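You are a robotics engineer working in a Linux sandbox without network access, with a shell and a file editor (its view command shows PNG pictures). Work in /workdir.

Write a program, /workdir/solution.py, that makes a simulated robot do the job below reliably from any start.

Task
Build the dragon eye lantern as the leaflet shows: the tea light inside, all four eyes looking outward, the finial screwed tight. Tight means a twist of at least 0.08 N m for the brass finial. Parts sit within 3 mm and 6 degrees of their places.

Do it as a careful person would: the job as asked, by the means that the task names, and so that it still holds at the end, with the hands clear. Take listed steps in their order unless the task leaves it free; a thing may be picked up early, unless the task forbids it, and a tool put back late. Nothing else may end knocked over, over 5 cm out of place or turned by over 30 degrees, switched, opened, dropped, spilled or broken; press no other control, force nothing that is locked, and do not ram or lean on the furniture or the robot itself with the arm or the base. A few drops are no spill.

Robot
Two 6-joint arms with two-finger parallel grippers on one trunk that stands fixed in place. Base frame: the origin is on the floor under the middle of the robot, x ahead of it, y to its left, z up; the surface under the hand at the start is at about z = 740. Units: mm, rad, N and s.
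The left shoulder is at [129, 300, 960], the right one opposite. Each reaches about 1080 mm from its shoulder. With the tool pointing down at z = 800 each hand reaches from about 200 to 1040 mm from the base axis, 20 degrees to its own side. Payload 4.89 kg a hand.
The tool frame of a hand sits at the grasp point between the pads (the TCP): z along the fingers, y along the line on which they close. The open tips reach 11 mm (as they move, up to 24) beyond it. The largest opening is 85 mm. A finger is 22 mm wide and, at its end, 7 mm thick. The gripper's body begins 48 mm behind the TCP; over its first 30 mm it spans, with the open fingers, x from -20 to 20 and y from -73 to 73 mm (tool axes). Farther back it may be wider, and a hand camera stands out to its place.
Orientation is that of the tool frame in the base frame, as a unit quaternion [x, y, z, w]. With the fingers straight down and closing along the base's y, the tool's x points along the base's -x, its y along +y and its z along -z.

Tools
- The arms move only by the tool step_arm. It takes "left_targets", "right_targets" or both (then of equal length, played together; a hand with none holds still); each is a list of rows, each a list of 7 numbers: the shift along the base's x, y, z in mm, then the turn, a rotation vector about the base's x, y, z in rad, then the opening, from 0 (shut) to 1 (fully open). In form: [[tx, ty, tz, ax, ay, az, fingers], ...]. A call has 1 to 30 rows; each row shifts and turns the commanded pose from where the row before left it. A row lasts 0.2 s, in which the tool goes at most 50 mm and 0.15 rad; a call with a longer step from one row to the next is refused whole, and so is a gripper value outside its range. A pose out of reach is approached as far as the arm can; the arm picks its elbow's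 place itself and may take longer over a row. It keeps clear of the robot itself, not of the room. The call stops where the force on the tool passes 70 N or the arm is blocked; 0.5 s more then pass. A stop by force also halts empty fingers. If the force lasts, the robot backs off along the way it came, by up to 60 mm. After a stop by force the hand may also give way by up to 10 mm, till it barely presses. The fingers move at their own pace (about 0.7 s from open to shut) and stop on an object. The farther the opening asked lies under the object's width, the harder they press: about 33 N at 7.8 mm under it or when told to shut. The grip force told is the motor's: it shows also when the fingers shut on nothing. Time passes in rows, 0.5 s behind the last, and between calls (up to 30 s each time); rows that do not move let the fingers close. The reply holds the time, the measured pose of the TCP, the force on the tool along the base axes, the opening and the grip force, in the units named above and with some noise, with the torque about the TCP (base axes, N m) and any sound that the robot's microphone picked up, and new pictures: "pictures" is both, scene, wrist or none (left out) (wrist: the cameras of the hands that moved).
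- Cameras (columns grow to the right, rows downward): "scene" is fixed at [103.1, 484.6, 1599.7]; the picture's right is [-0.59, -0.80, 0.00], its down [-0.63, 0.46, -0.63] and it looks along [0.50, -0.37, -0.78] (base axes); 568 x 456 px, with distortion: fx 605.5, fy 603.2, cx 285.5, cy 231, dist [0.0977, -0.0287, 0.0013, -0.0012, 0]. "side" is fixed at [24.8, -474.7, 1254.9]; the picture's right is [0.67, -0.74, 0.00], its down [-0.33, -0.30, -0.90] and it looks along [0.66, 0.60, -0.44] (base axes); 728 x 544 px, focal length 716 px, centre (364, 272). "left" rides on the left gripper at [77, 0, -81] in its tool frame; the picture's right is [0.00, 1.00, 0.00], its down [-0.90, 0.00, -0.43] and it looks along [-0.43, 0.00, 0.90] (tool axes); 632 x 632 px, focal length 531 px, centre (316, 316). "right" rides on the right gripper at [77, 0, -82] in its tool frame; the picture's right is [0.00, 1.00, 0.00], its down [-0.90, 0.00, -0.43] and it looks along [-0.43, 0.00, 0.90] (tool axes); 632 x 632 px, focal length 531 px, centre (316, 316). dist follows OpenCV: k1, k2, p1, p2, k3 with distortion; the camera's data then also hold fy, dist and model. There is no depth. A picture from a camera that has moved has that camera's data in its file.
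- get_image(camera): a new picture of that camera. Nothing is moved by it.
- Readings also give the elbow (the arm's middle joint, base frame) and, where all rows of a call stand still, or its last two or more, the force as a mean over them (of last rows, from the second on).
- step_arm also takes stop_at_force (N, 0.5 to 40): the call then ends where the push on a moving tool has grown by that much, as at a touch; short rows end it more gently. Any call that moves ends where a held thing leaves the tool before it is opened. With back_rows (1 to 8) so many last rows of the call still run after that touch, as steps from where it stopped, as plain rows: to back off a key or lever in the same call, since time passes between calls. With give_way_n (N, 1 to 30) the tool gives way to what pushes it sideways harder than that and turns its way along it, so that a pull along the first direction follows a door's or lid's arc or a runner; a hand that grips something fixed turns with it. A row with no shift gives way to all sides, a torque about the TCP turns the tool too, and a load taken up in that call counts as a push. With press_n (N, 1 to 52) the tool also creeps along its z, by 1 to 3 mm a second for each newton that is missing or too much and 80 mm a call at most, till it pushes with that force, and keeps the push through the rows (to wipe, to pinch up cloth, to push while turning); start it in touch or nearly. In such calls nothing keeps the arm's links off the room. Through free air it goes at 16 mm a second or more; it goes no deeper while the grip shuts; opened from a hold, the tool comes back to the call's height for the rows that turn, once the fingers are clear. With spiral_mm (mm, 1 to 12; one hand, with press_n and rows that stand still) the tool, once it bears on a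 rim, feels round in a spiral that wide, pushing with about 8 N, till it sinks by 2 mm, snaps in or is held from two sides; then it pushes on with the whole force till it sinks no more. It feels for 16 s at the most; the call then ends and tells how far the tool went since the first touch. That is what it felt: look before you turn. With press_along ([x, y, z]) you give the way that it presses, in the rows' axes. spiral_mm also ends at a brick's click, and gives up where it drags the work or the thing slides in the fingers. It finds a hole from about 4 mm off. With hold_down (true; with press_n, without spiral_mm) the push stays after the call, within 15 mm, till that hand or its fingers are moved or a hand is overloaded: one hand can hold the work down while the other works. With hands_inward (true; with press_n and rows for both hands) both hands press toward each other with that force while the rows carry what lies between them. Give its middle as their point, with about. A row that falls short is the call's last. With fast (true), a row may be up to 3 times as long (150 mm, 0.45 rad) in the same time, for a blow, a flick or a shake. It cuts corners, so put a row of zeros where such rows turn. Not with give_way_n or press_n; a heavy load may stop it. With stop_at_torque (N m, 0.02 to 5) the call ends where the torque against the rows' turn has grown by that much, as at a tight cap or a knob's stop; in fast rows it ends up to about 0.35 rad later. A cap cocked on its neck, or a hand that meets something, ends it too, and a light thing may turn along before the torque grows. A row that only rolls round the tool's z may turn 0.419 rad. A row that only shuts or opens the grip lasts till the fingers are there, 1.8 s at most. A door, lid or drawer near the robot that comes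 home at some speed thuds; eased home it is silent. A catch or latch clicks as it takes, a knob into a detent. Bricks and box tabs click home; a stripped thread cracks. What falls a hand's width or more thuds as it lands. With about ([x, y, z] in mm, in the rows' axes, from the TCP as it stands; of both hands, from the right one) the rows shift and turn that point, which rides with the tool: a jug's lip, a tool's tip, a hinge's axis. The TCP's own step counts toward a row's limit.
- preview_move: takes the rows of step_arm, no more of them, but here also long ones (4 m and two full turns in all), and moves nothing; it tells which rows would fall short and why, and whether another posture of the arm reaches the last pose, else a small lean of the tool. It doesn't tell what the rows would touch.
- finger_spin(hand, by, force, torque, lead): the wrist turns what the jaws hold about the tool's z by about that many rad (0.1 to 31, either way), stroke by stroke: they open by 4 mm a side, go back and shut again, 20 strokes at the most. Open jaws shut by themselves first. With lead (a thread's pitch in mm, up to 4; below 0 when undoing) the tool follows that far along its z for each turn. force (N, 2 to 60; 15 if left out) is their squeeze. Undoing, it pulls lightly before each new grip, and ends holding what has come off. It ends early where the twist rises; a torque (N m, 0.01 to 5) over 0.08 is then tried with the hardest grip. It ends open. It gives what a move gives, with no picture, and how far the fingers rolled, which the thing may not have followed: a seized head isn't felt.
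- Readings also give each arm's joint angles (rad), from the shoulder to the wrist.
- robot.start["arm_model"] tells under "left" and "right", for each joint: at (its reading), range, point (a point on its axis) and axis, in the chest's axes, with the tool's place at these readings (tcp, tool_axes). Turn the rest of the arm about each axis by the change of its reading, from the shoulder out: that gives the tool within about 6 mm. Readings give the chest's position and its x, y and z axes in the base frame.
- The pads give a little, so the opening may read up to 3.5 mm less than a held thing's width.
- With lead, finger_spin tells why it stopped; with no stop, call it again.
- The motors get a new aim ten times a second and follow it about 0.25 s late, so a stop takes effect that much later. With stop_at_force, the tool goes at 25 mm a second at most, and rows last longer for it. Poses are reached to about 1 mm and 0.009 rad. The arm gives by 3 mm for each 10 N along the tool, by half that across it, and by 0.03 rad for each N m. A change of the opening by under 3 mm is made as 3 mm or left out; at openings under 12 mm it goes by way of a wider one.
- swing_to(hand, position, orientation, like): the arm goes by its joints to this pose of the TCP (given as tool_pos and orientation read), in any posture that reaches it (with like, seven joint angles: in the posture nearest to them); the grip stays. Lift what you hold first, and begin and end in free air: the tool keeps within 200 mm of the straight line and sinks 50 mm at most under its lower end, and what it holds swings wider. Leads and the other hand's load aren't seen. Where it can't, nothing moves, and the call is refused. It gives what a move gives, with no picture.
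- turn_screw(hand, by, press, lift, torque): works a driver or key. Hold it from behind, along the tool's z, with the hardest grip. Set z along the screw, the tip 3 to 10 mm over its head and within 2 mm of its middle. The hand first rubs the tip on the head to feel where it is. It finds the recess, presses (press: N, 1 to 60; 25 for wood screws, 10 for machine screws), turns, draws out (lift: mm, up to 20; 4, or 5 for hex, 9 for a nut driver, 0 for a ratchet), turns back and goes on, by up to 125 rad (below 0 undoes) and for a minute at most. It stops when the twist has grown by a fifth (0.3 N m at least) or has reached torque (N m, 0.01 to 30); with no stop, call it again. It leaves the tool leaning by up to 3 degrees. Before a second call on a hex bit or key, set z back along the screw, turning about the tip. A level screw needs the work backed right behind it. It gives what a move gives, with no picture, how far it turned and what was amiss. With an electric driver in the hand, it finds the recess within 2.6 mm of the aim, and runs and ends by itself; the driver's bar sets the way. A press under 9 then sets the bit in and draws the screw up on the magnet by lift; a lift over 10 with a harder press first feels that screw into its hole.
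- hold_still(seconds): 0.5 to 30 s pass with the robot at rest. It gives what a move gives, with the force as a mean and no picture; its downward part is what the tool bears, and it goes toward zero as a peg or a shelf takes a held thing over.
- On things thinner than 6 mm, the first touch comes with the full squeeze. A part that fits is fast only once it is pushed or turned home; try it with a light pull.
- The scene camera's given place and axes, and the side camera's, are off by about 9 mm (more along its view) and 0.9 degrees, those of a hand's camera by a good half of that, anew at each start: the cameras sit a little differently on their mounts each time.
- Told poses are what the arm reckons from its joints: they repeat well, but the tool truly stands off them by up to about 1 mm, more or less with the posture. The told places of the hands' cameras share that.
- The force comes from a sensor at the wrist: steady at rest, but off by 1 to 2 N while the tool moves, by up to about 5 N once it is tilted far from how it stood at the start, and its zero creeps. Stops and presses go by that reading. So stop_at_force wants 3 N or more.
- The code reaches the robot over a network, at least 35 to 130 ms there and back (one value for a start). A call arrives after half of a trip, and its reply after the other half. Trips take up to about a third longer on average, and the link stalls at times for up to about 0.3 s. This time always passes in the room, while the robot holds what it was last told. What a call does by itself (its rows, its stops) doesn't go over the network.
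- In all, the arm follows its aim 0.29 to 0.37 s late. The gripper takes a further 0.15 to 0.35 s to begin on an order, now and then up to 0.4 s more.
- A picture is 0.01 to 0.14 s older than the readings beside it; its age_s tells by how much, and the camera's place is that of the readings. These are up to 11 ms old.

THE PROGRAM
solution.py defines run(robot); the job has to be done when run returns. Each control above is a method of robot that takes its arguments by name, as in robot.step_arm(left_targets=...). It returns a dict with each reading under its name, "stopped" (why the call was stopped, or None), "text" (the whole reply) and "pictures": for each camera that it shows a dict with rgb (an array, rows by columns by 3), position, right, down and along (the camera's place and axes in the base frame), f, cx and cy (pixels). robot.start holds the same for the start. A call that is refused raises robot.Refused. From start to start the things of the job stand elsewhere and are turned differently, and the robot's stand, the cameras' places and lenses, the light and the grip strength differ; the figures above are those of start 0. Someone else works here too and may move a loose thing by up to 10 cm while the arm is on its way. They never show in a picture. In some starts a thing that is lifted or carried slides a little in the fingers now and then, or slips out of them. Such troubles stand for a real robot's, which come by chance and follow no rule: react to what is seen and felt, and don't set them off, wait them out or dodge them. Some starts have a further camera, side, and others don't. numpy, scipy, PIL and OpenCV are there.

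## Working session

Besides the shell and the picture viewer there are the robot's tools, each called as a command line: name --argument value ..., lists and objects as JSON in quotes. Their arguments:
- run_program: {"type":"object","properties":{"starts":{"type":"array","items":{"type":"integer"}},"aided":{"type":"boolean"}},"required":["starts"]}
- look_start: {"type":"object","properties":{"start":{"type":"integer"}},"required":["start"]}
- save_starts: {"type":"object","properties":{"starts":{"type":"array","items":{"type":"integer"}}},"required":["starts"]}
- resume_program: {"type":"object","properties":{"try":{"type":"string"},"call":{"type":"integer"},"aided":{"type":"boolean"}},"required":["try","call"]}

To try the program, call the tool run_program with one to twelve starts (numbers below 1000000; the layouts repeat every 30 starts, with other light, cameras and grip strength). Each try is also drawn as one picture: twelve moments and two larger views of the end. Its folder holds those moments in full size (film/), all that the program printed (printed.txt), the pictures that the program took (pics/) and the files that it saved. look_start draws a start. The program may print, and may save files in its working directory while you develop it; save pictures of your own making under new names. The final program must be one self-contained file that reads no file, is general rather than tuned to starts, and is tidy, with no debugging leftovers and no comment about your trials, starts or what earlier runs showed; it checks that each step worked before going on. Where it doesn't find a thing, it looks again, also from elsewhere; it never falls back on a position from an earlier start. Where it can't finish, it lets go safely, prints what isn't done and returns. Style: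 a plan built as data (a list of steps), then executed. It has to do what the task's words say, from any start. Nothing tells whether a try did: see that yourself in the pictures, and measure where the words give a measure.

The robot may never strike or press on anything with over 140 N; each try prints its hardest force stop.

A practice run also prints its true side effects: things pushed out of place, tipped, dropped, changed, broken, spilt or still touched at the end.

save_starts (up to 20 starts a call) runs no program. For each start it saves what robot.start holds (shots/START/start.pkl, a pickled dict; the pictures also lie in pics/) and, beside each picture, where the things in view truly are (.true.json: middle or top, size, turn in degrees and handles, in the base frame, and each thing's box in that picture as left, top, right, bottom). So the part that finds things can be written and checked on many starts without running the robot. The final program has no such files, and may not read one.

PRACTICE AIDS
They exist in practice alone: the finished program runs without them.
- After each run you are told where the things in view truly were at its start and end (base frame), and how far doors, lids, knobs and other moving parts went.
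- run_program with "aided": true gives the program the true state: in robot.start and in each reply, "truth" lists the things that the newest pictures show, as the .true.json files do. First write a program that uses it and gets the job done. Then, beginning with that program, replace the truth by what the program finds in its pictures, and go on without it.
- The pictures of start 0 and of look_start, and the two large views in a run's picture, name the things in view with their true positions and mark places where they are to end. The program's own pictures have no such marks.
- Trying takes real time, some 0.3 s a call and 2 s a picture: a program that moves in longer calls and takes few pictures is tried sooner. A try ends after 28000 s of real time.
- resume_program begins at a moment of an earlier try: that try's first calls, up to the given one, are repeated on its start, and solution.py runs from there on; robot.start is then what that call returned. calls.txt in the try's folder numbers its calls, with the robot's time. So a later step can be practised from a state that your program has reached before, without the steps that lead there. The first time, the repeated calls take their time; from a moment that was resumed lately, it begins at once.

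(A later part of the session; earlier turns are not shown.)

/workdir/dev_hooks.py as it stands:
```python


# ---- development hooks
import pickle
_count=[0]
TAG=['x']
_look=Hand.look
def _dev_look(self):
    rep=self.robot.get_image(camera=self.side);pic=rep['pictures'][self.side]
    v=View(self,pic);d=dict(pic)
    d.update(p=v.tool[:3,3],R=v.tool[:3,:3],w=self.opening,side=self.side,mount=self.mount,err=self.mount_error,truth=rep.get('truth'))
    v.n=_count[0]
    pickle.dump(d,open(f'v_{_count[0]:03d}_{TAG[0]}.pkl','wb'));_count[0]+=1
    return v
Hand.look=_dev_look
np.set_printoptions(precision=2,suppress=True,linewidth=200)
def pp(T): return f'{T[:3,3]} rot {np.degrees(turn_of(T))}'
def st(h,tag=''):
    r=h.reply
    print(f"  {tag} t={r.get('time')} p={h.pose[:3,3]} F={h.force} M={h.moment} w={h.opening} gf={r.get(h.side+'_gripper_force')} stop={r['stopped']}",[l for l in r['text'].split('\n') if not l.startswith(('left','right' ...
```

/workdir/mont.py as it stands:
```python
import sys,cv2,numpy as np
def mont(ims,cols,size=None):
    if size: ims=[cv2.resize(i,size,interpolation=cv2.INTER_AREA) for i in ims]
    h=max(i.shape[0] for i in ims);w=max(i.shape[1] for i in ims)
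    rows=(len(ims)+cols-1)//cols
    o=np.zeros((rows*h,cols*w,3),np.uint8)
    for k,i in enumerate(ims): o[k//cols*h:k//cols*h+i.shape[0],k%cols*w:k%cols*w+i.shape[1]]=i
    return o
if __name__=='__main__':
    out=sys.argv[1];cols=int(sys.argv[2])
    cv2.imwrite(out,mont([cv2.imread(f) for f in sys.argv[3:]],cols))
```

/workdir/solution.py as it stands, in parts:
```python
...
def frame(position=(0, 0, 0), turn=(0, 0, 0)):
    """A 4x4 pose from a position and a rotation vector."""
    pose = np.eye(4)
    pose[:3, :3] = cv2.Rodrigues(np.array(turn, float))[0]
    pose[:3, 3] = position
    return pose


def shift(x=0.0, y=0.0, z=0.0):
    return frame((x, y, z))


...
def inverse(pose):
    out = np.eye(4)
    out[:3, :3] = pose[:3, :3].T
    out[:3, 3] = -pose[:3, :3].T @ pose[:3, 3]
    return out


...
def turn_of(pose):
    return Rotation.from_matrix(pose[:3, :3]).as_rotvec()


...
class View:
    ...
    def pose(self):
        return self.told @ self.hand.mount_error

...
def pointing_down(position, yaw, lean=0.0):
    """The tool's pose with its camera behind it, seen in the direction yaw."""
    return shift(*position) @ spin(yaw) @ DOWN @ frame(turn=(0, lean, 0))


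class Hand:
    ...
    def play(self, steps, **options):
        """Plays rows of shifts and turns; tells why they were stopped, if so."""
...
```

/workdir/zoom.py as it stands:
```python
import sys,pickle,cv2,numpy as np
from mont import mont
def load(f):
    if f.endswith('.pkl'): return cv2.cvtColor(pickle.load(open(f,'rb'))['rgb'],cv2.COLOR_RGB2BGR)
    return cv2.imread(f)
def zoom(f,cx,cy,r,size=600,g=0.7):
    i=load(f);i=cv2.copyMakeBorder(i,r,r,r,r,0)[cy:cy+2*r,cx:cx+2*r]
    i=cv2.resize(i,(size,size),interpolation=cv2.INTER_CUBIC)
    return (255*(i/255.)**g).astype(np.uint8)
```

View /workdir/v/a.png

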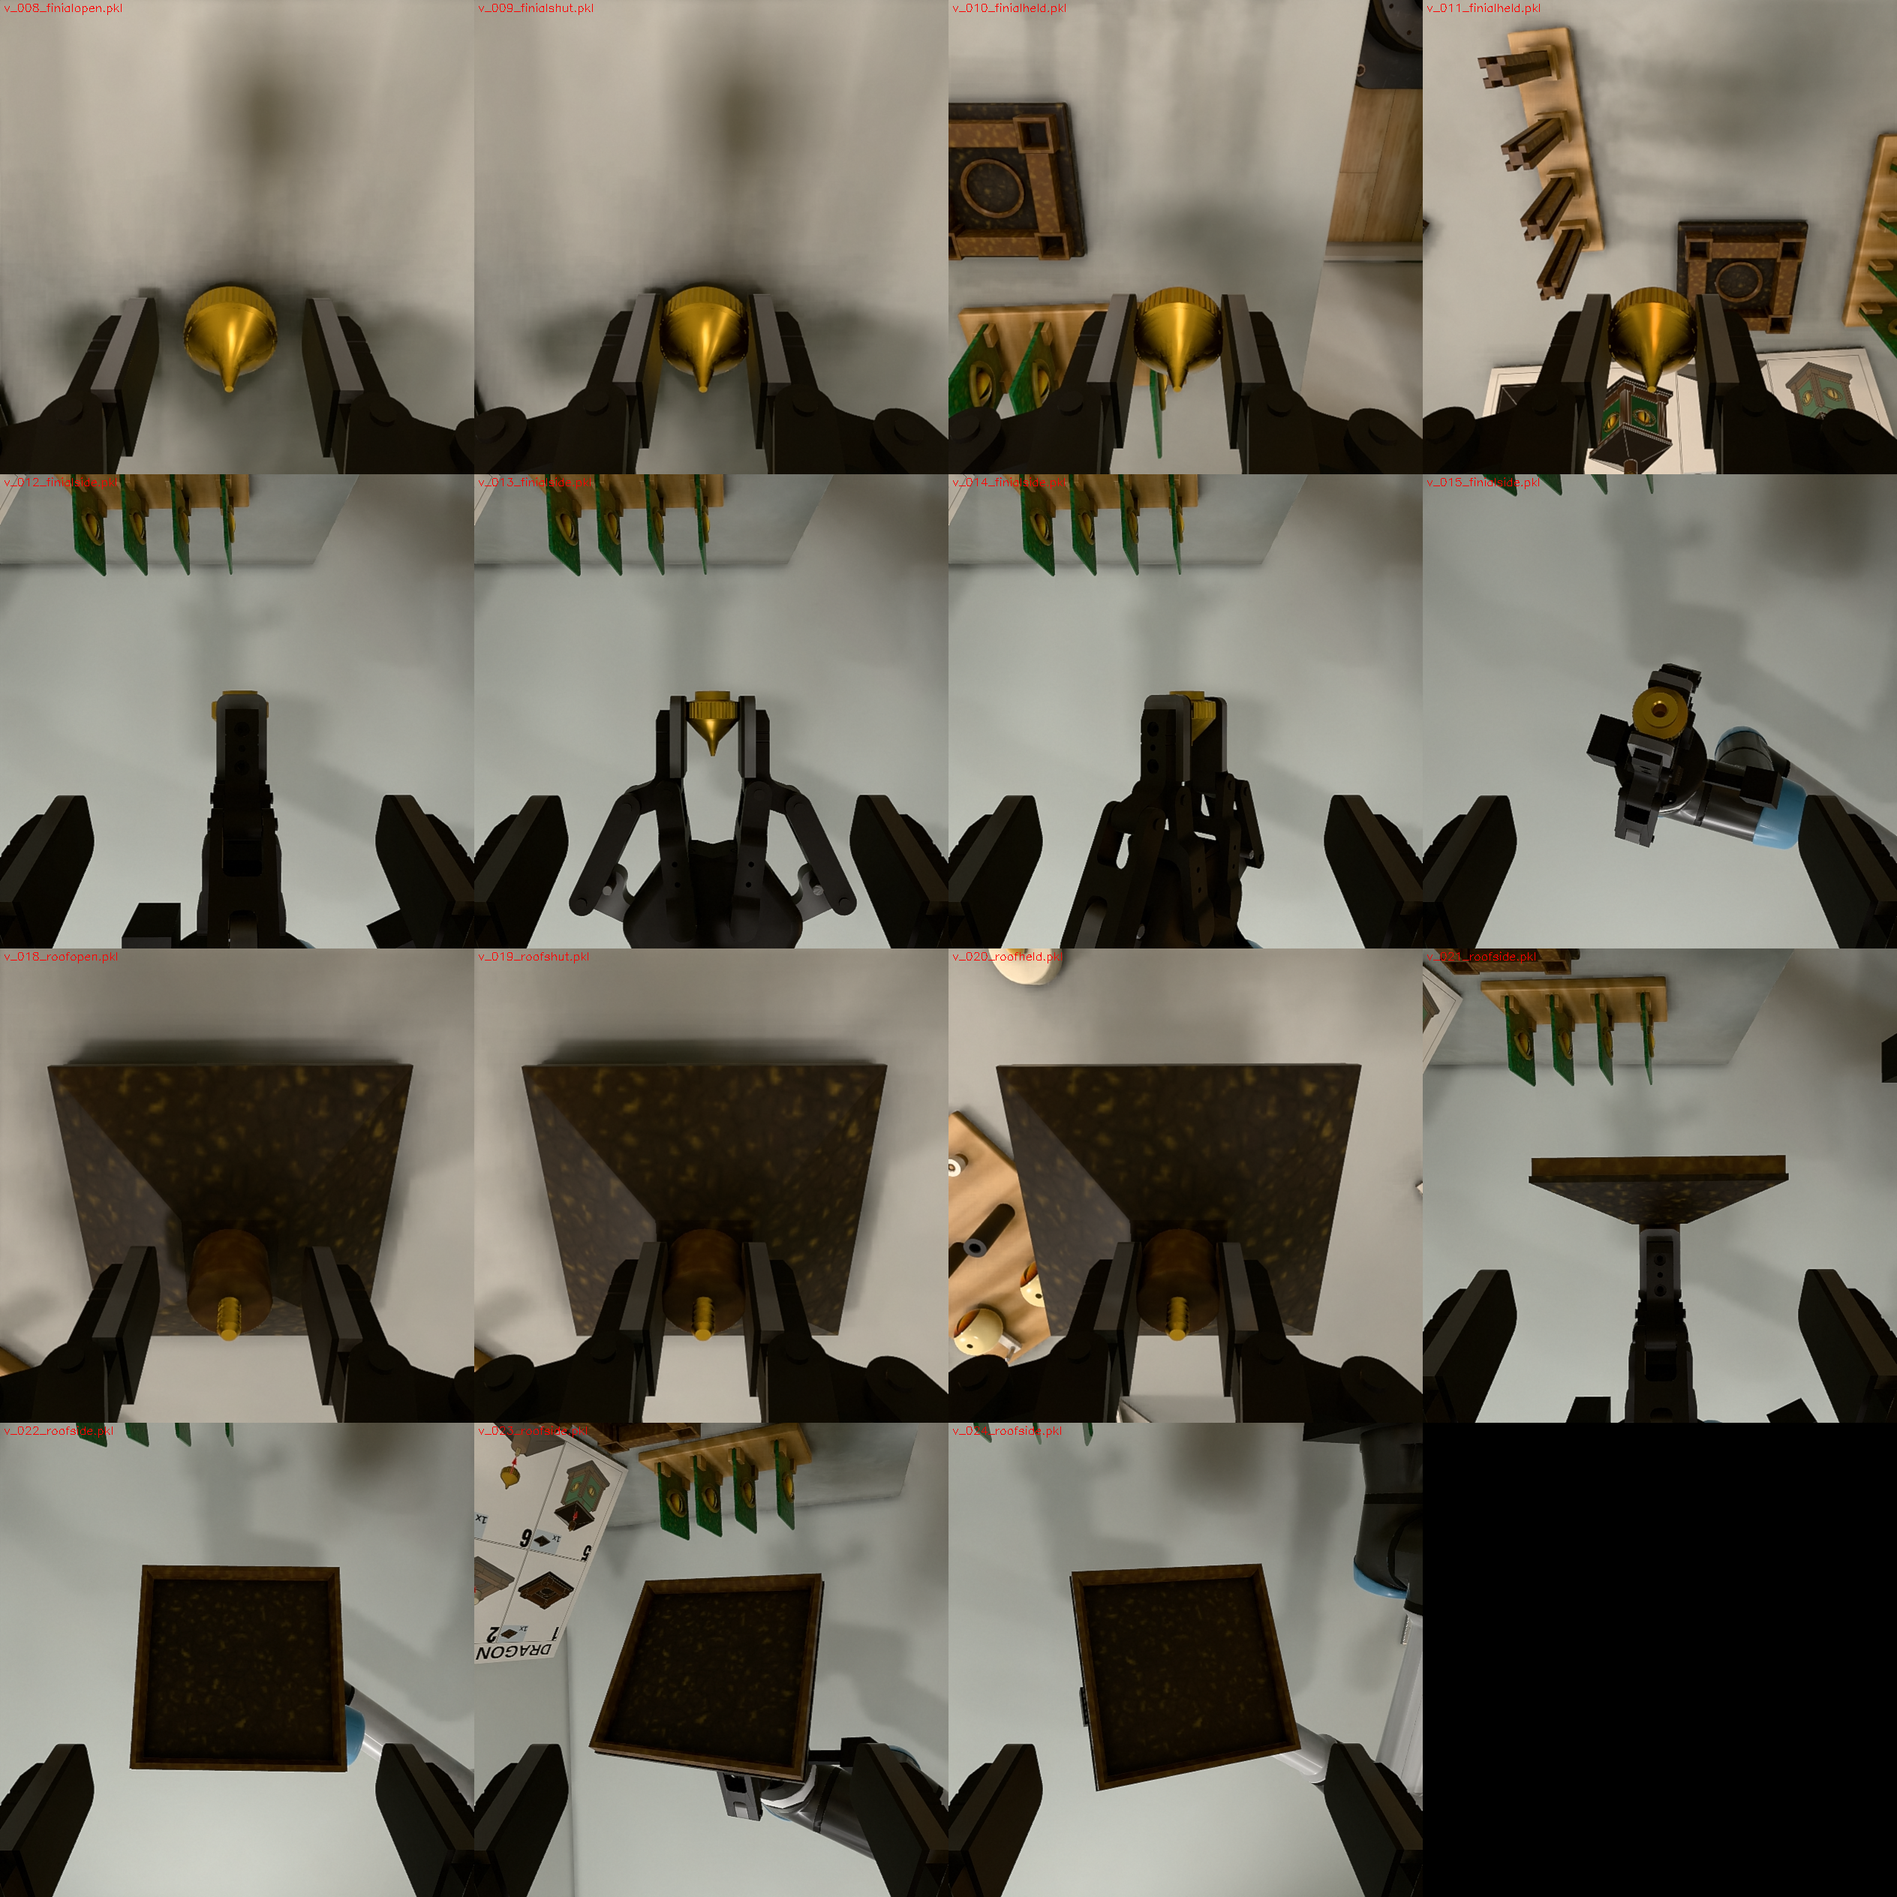

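View /workdir/v/b.png

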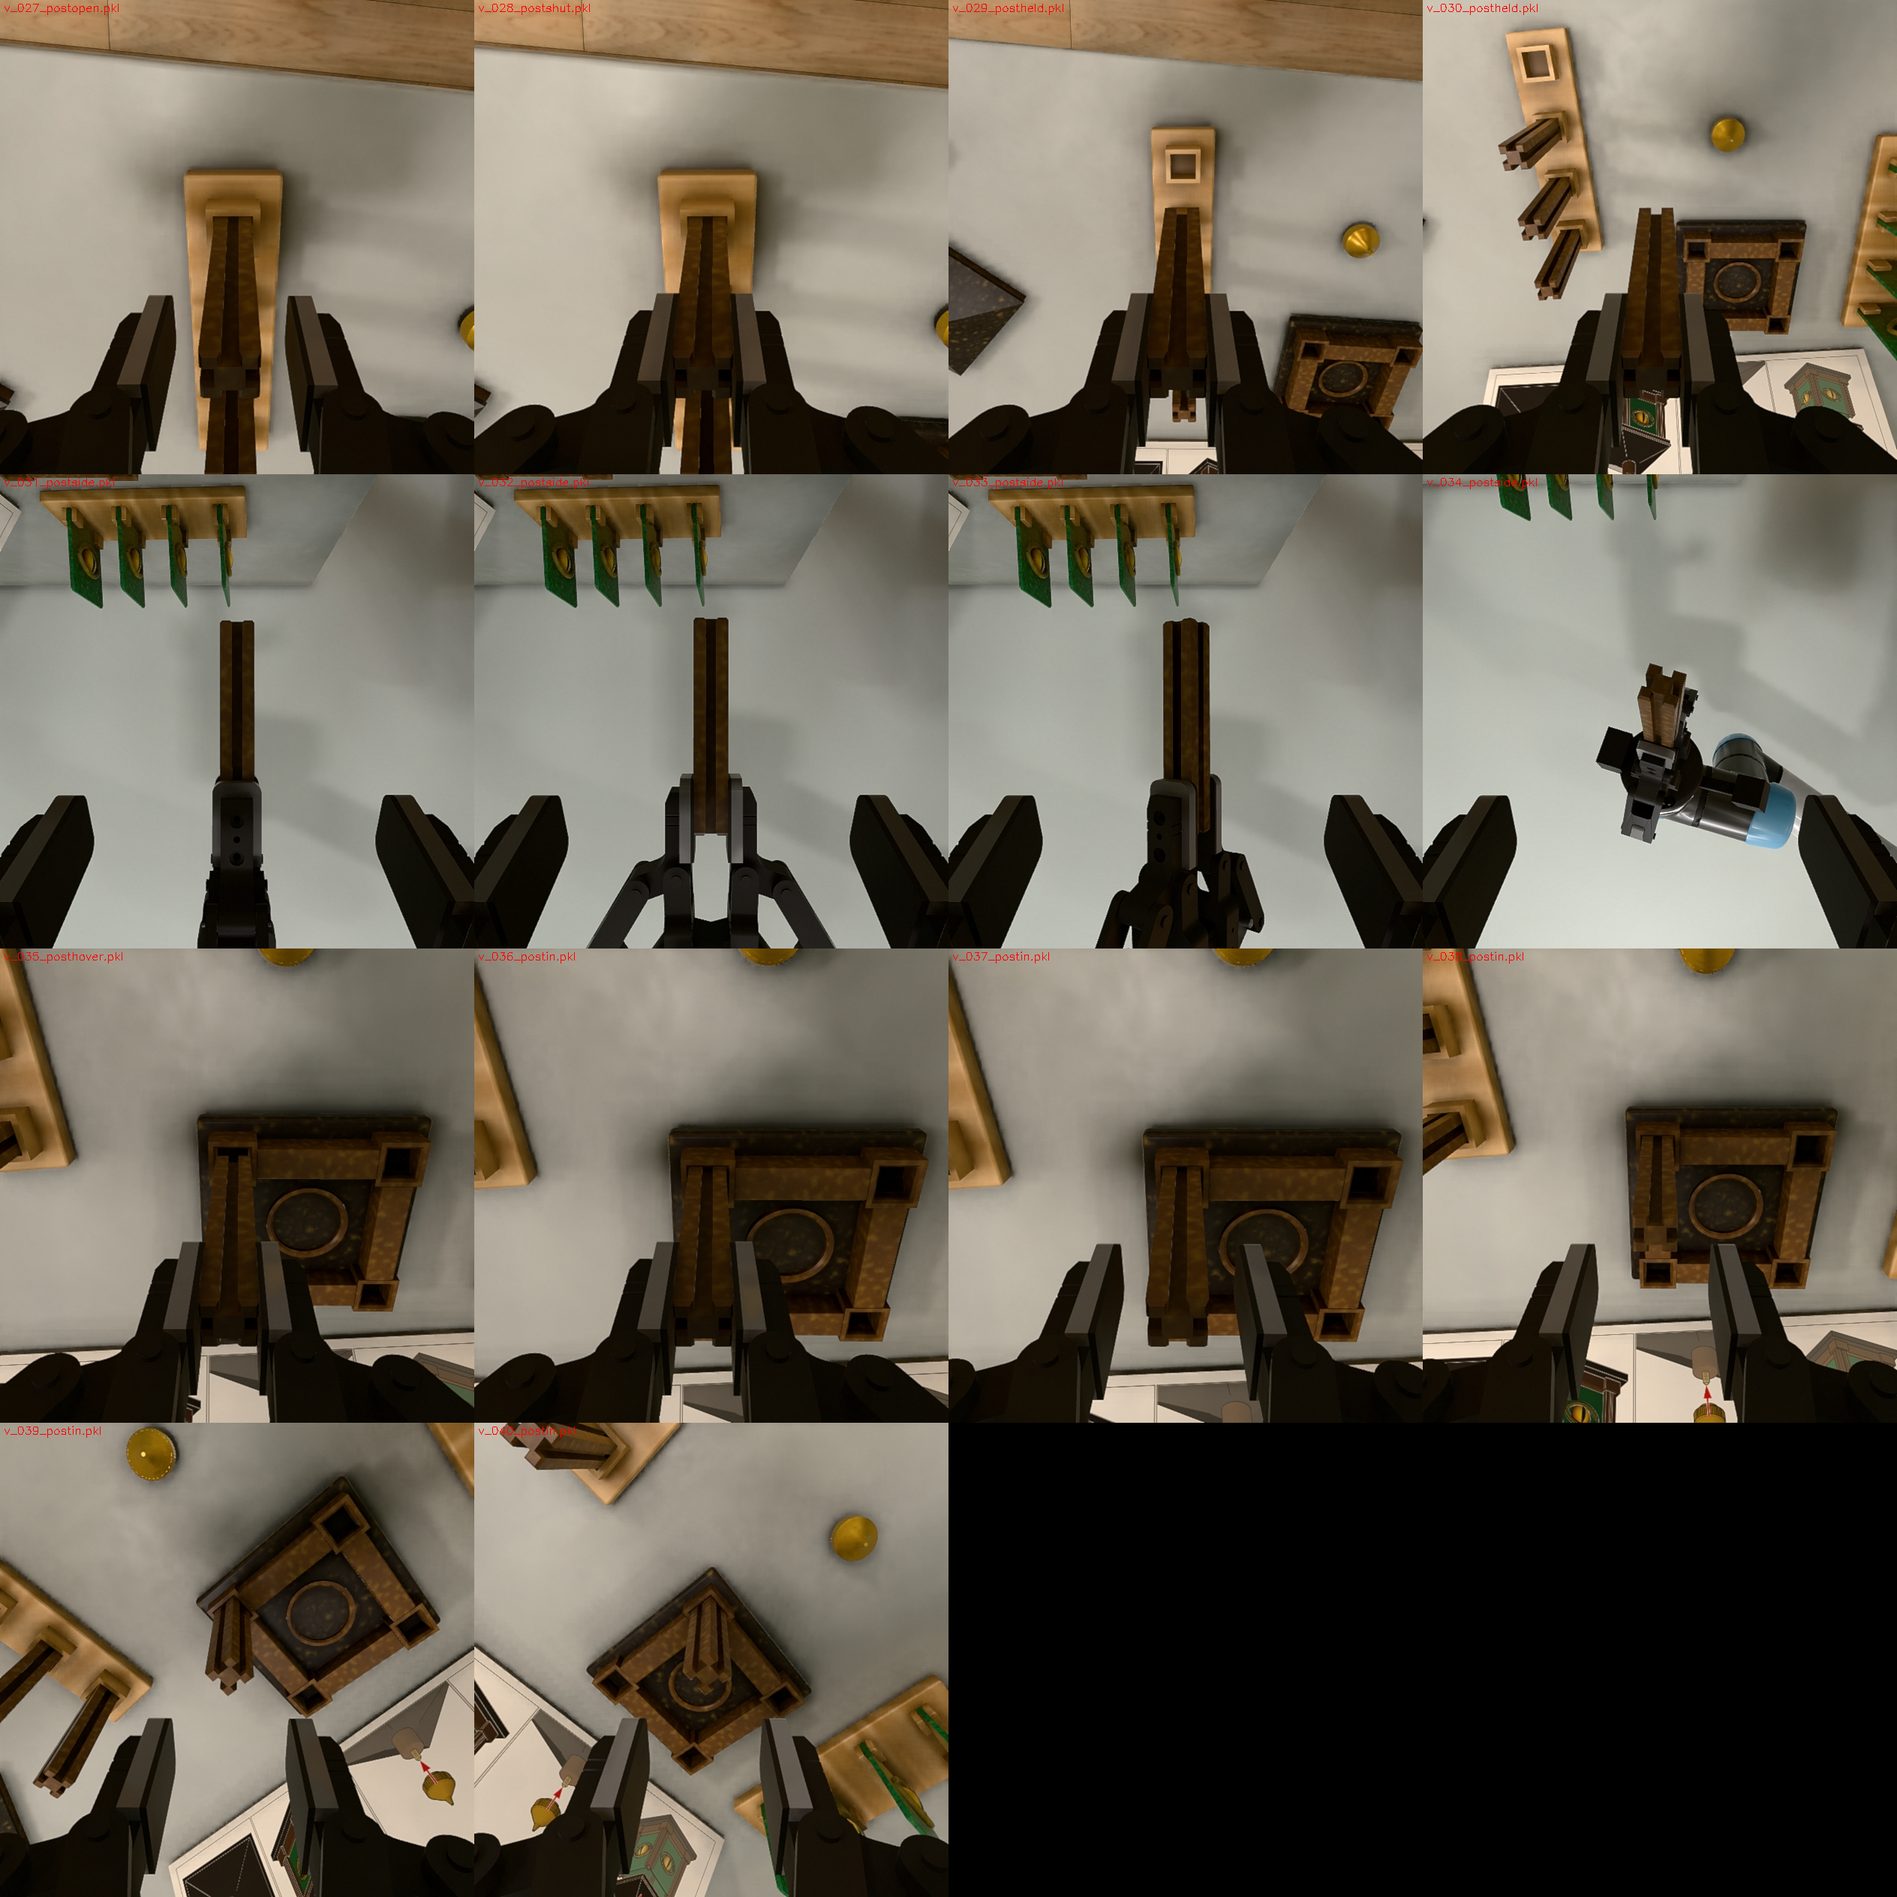

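View /workdir/v/c.png

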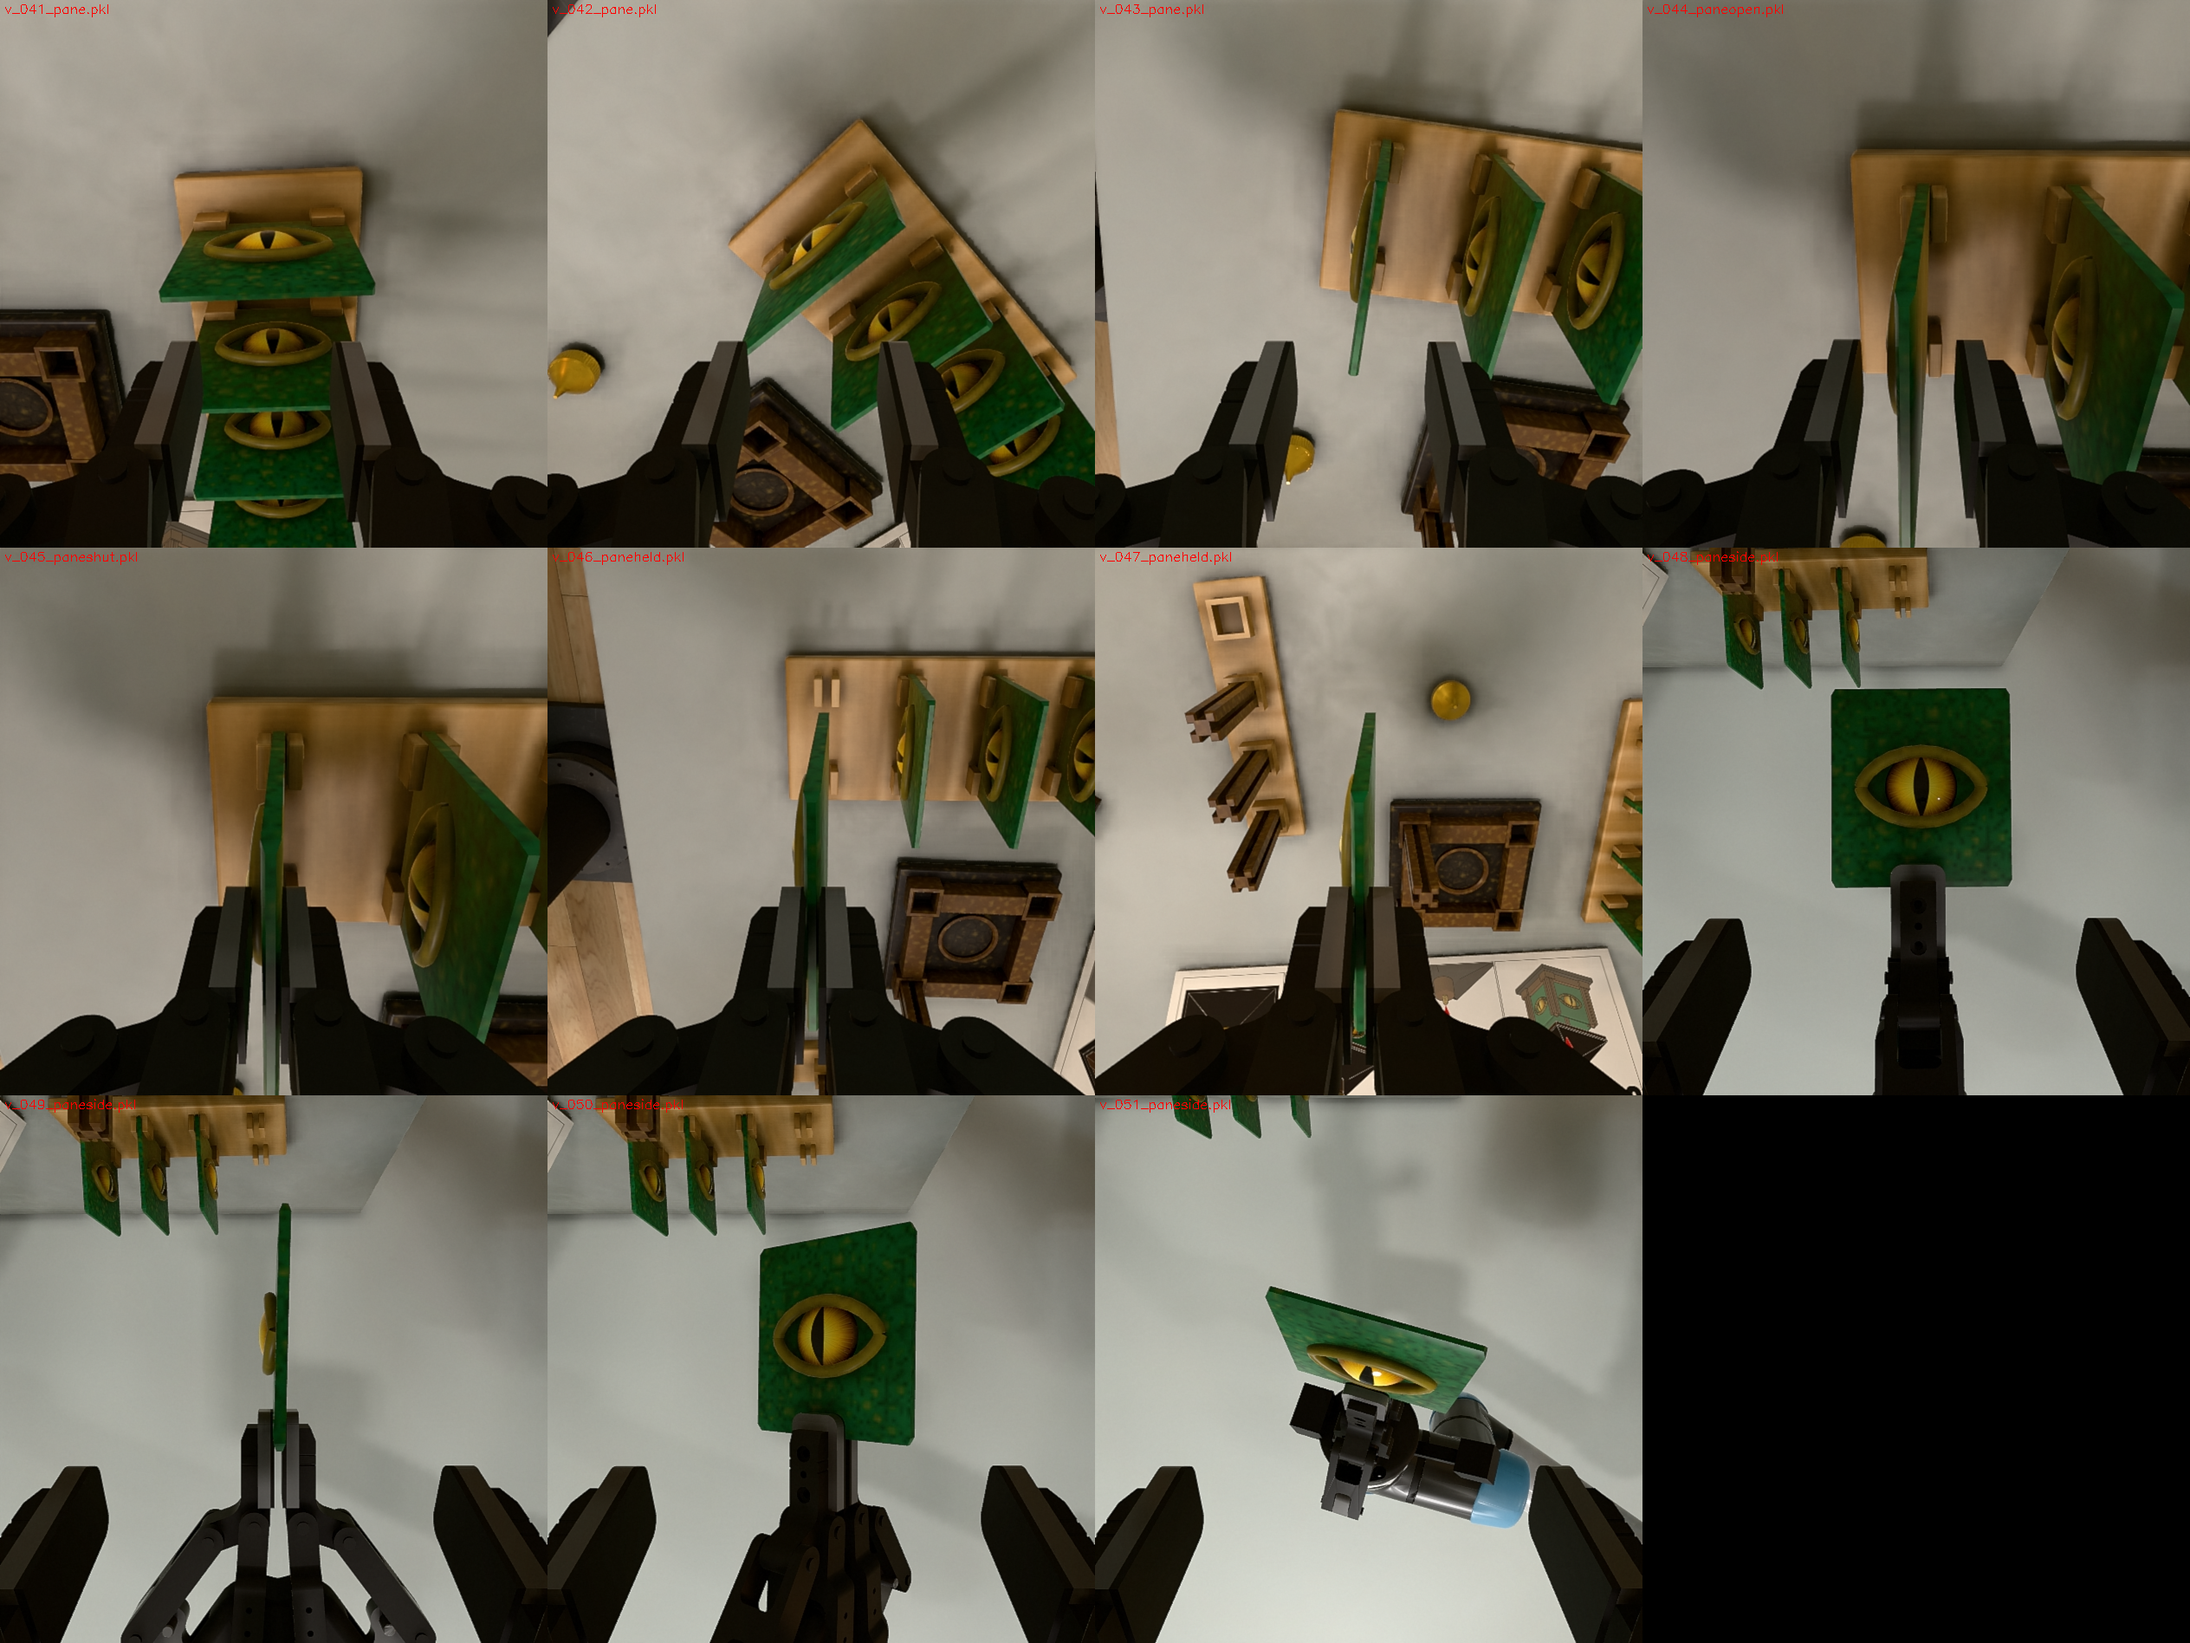

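```bash
cd /workdir; cat > explore3.py <<'E'
def run(robot):
    L=Hand(robot,'left');R=Hand(robot,'right')
    tg=pointing_down((600,200,950),0.3)
    cmd=L.pose.copy()
    def rep(tag):
        v=_look(L);d=v.tool@inverse(cmd)
        print(f'{tag:8s} read-cmd',L.pose[:3,3]-cmd[:3,3],'cam-cmd',v.tool[:3,3]-cmd[:3,3],np.degrees(turn_of(d)))
    def go(t,pace=45,z=1):
        nonlocal cmd
        way=t[:3,3]-cmd[:3,3];turn=turn_of(t@inverse(cmd))
        n=int(max(1,np.ceil(np.linalg.norm(way)/pace),np.ceil(np.linalg.norm(turn)/0.14)))
        L.play([np.r_[way,turn]/n]*n+[np.zeros(6)]*z);cmd=t
    rep('start');go(tg);rep('moved')
    for i in range(3): go(cmd);rep('still')
    for i in range(5): go(shift(x=.3)@cmd);rep('+x')
    for i in range(5): go(shift(x=-.3)@cmd);rep('-x')
    for i in range(4): go(shift(y=.3)@cmd);rep('+y')
    for i in range(4): go(shift(y=-.3)@cmd);rep('-y')
    for i in range(5): go(shift(z=-4)@cmd);rep('-z')
    for i in range(2): go(shift(z=-20)@cmd,5);rep('-zz')
    for i in range(2): go(shift(z=20)@cmd,5);rep('+zz')
    for i in range(3): go(cmd@frame(turn=(0.003,0,0)));rep('rx')
    go(pointing_down((700,100,900),-1.3));rep('far');go(cmd);rep('still')
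    go(pointing_down((500,400,900),1.3),z=0);rep('far0');go(cmd);rep('still')
    go(tg);rep('back');go(cmd);rep('still')
    r=robot.preview_move(left_targets=[[400,-400,0,0,0,0,1],[0,0,0,0,0,3,1]]);print({k:v for k,v in r.items() if k!='truth'})
    r=robot.preview_move(left_targets=[[0,0,0,0,0,3,1]]);print({k:v for k,v in r.items() if k!='truth'})
    r=robot.preview_move(left_targets=[[10,0,0,0,0,.3,1]]);print({k:v for k,v in r.items() if k!='truth'})
    print(L.reply.keys())
E
cat src/[a-d]_*.py dev_hooks.py explore3.py > solution.py
python3 - <<'E'
from zoom import *
R='runs/004_start0/'
cv2.imwrite('v/a.png',mont([zoom(R+'v_013_finialside.pkl',316,330,60),zoom(R+'v_015_finialside.pkl',316,316,50),zoom(R+'v_010_finialheld.pkl',306,450,90),zoom(R+'v_048_paneside.pkl',322,276,125),zoom(R+'v_022_roofside.pkl',210,230,50,g=.5),zoom(R+'v_032_postside.pkl',316,440,60,g=.5)],3))
E
```

```text
(no output)
```

run_program --starts '[0]'

```text
start 0: the program ran to its end; ended at 59 s after 84 calls; force stops 0; side effects: none; picture: runs/005_start0/film.png
truly, at the start (base frame, mm): lantern base middle [653.0, 230.0, 754.0], turned -180.0 degrees; electric tea light middle [467.0, -157.0, 761.0], turned -5.0 degrees; grooved post middle [457.0, 61.0, 802.0], turned -85.0 degrees; eye pane middle [529.0, 386.0, 793.0], turned -87.0 degrees; grooved post middle [505.0, 65.0, 802.0], turned -85.0 degrees; eye pane middle [579.0, 388.0, 793.0], turned -87.0 degrees; grooved post middle [553.0, 70.0, 802.0], turned -85.0 degrees; eye pane middle [629.0, 390.0, 793.0], turned -87.0 degrees; grooved post middle [600.0, 74.0, 802.0], turned -85.0 degrees; eye pane middle [679.0, 393.0, 793.0], turned -87.0 degrees; lantern roof middle [607.0, -147.0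, 772.0], turned 51.0 degrees; brass finial middle [511.0, 210.0, 755.0], turned 28.0 degrees; post holder middle [529.0, 67.0, 753.0], turned -85.0 degrees; pane holder middle [610.0, 389.0, 753.0], turned -87.0 degrees; leaflet middle [858.0, 178.0, 873.0], turned -86.0 degrees; spacer pillar middle [580.0, -315.0, 776.0], turned -90.0 degrees
truly, at the end (base frame, mm): lantern base middle [653.0, 230.0, 754.0], turned -180.0 degrees; electric tea light middle [467.0, -157.0, 761.0], turned -5.0 degrees; grooved post middle [457.0, 61.0, 802.0], turned -85.0 degrees; eye pane middle [529.0, 386.0, 793.0], turned -87.0 degrees; grooved post middle [505.0, 65.0, 802.0], turned -85.0 degrees; eye pane middle [579.0, 388.0, 793.0], turned -87.0 degrees; grooved post middle [553.0, 70.0, 802.0], turned -85.0 degrees; eye pane middle [629.0, 390.0, 793.0], turned -87.0 degrees; grooved post middle [600.0, 74.0, 802.0], turned -85.0 degrees; eye pane middle [679.0, 393.0, 793.0], turned -87.0 degrees; lantern roof middle [607.0, -147.0, 772.0], turned 51.0 degrees; brass finial middle [511.0, 210.0, 755.0], turned 28.0 degrees; post holder middle [529.0, 67.0, 753.0], turned -85.0 degrees; pane holder middle [610.0, 389.0, 753.0], turned -87.0 degrees; leaflet middle [858.0, 178.0, 873.0], turned -86.0 degrees; spacer pillar middle [580.0, -315.0, 776.0], turned -90.0 degrees
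.03]
-z       read-cmd [-0.2 -0.3 -0.2] cam-cmd [-0.08  0.16 -0.07] [ 0.04  0.06 -0.02]
-zz      read-cmd [-0.1 -0.4 -0.3] cam-cmd [ 0.18  0.06 -0.11] [ 0.03  0.08 -0.  ]
-zz      read-cmd [ 0.2 -0.2 -0.1] cam-cmd [ 0.32 -0.07  0.02] [ 0.02  0.06 -0.01]
+zz      read-cmd [-0.2 -0.2 -0.1] cam-cmd [0.01 0.04 0.11] [ 0.03  0.07 -0.02]
+zz      read-cmd [-0.3 -0.2 -0.4] cam-cmd [ 0.12  0.14 -0.08] [ 0.03  0.06 -0.02]
rx       read-cmd [-0.3 -0.2 -0.4] cam-cmd [ 0.12  0.14 -0.17] [ 0.2   0.11 -0.02]
rx       read-cmd [-0.3 -0.1 -0.2] cam-cmd [ 0.08 -0.04 -0.27] [ 0.06 -0.25  0.02]
rx       read-cmd [-0.3 -0.1 -0.4] cam-cmd [-0.13 -0.04 -0.29] [ 0.23 -0.18  0.01]
far      read-cmd [-0.6 -0.5 -0.1] cam-cmd [-0.38 -0.68 -0.06] [-0.04  0.26  0.02]
still    read-cmd [-0.7 -0.4  0. ] cam-cmd [-0.41 -0.58 -0.04] [-0.05  0.25  0.07]
far0     read-cmd [-0.8 -0.2 -0.1] cam-cmd [-0.26  0.13 -0.17] [ 0.17 -0.06 -0.1 ]
still    read-cmd [-0.5 -0.5 -0.3] cam-cmd [-0.28 -0.14 -0.23] [ 0.22 -0.01 -0.21]
back     read-cmd [ 0.3 -0.1 -0.6] cam-cmd [ 0.84  0.56 -0.58] [ 0.1   0.08 -0.16]
still    read-cmd [ 0.3  0.1 -0.5] cam-cmd [ 0.86  0.69 -0.45] [ 0.09  0.06 -0.12]
{'stopped': None, 'text': 'left hand would fall short: row 1, 2 (row 1: joint 3 at its end (1 is at the shoulder); short by 237.0 mm and 0.0 rad; no clear posture reaches the last pose from here)', 'left hand would fall short': 'row 1, 2 (row 1: joint 3 at its end (1 is at the shoulder); short by 237.0 mm and 0.0 rad; no clear posture reaches the last pose from here)', 'pictures': {}}
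{'stopped': None, 'text': 'left hand would fall short: row 1 (row 1: joint 6 at its end (1 is at the shoulder); short by 1.0 mm and 0.384 rad; another posture of the arm reaches the last pose)', 'left hand would fall short': 'row 1 (row 1: joint 6 at its end (1 is at the shoulder); short by 1.0 mm and 0.384 rad; another posture of the arm reaches the last pose)', 'pictures': {}}
{'stopped': None, 'text': 'every row is in reach', 'every row is in reach': '', 'pictures': {}}
dict_keys(['stopped', 'text', 'time', 'left_tool_pos', 'left_orientation', 'left_wrist_force', 'left_mean force', 'left_moment', 'left_opening', 'left_gripper_force', 'left_joint angles', 'left_elbow', 'right_tool_pos', 'right_orientation', 'right_wrist_force', 'right_mean force', 'right_moment', 'right_opening', 'right_gripper_force', 'right_joint angles', 'right_elbow', "left joints allow a turn about the tool's z of", 'chest position', 'chest axes', 'pictures'])
```

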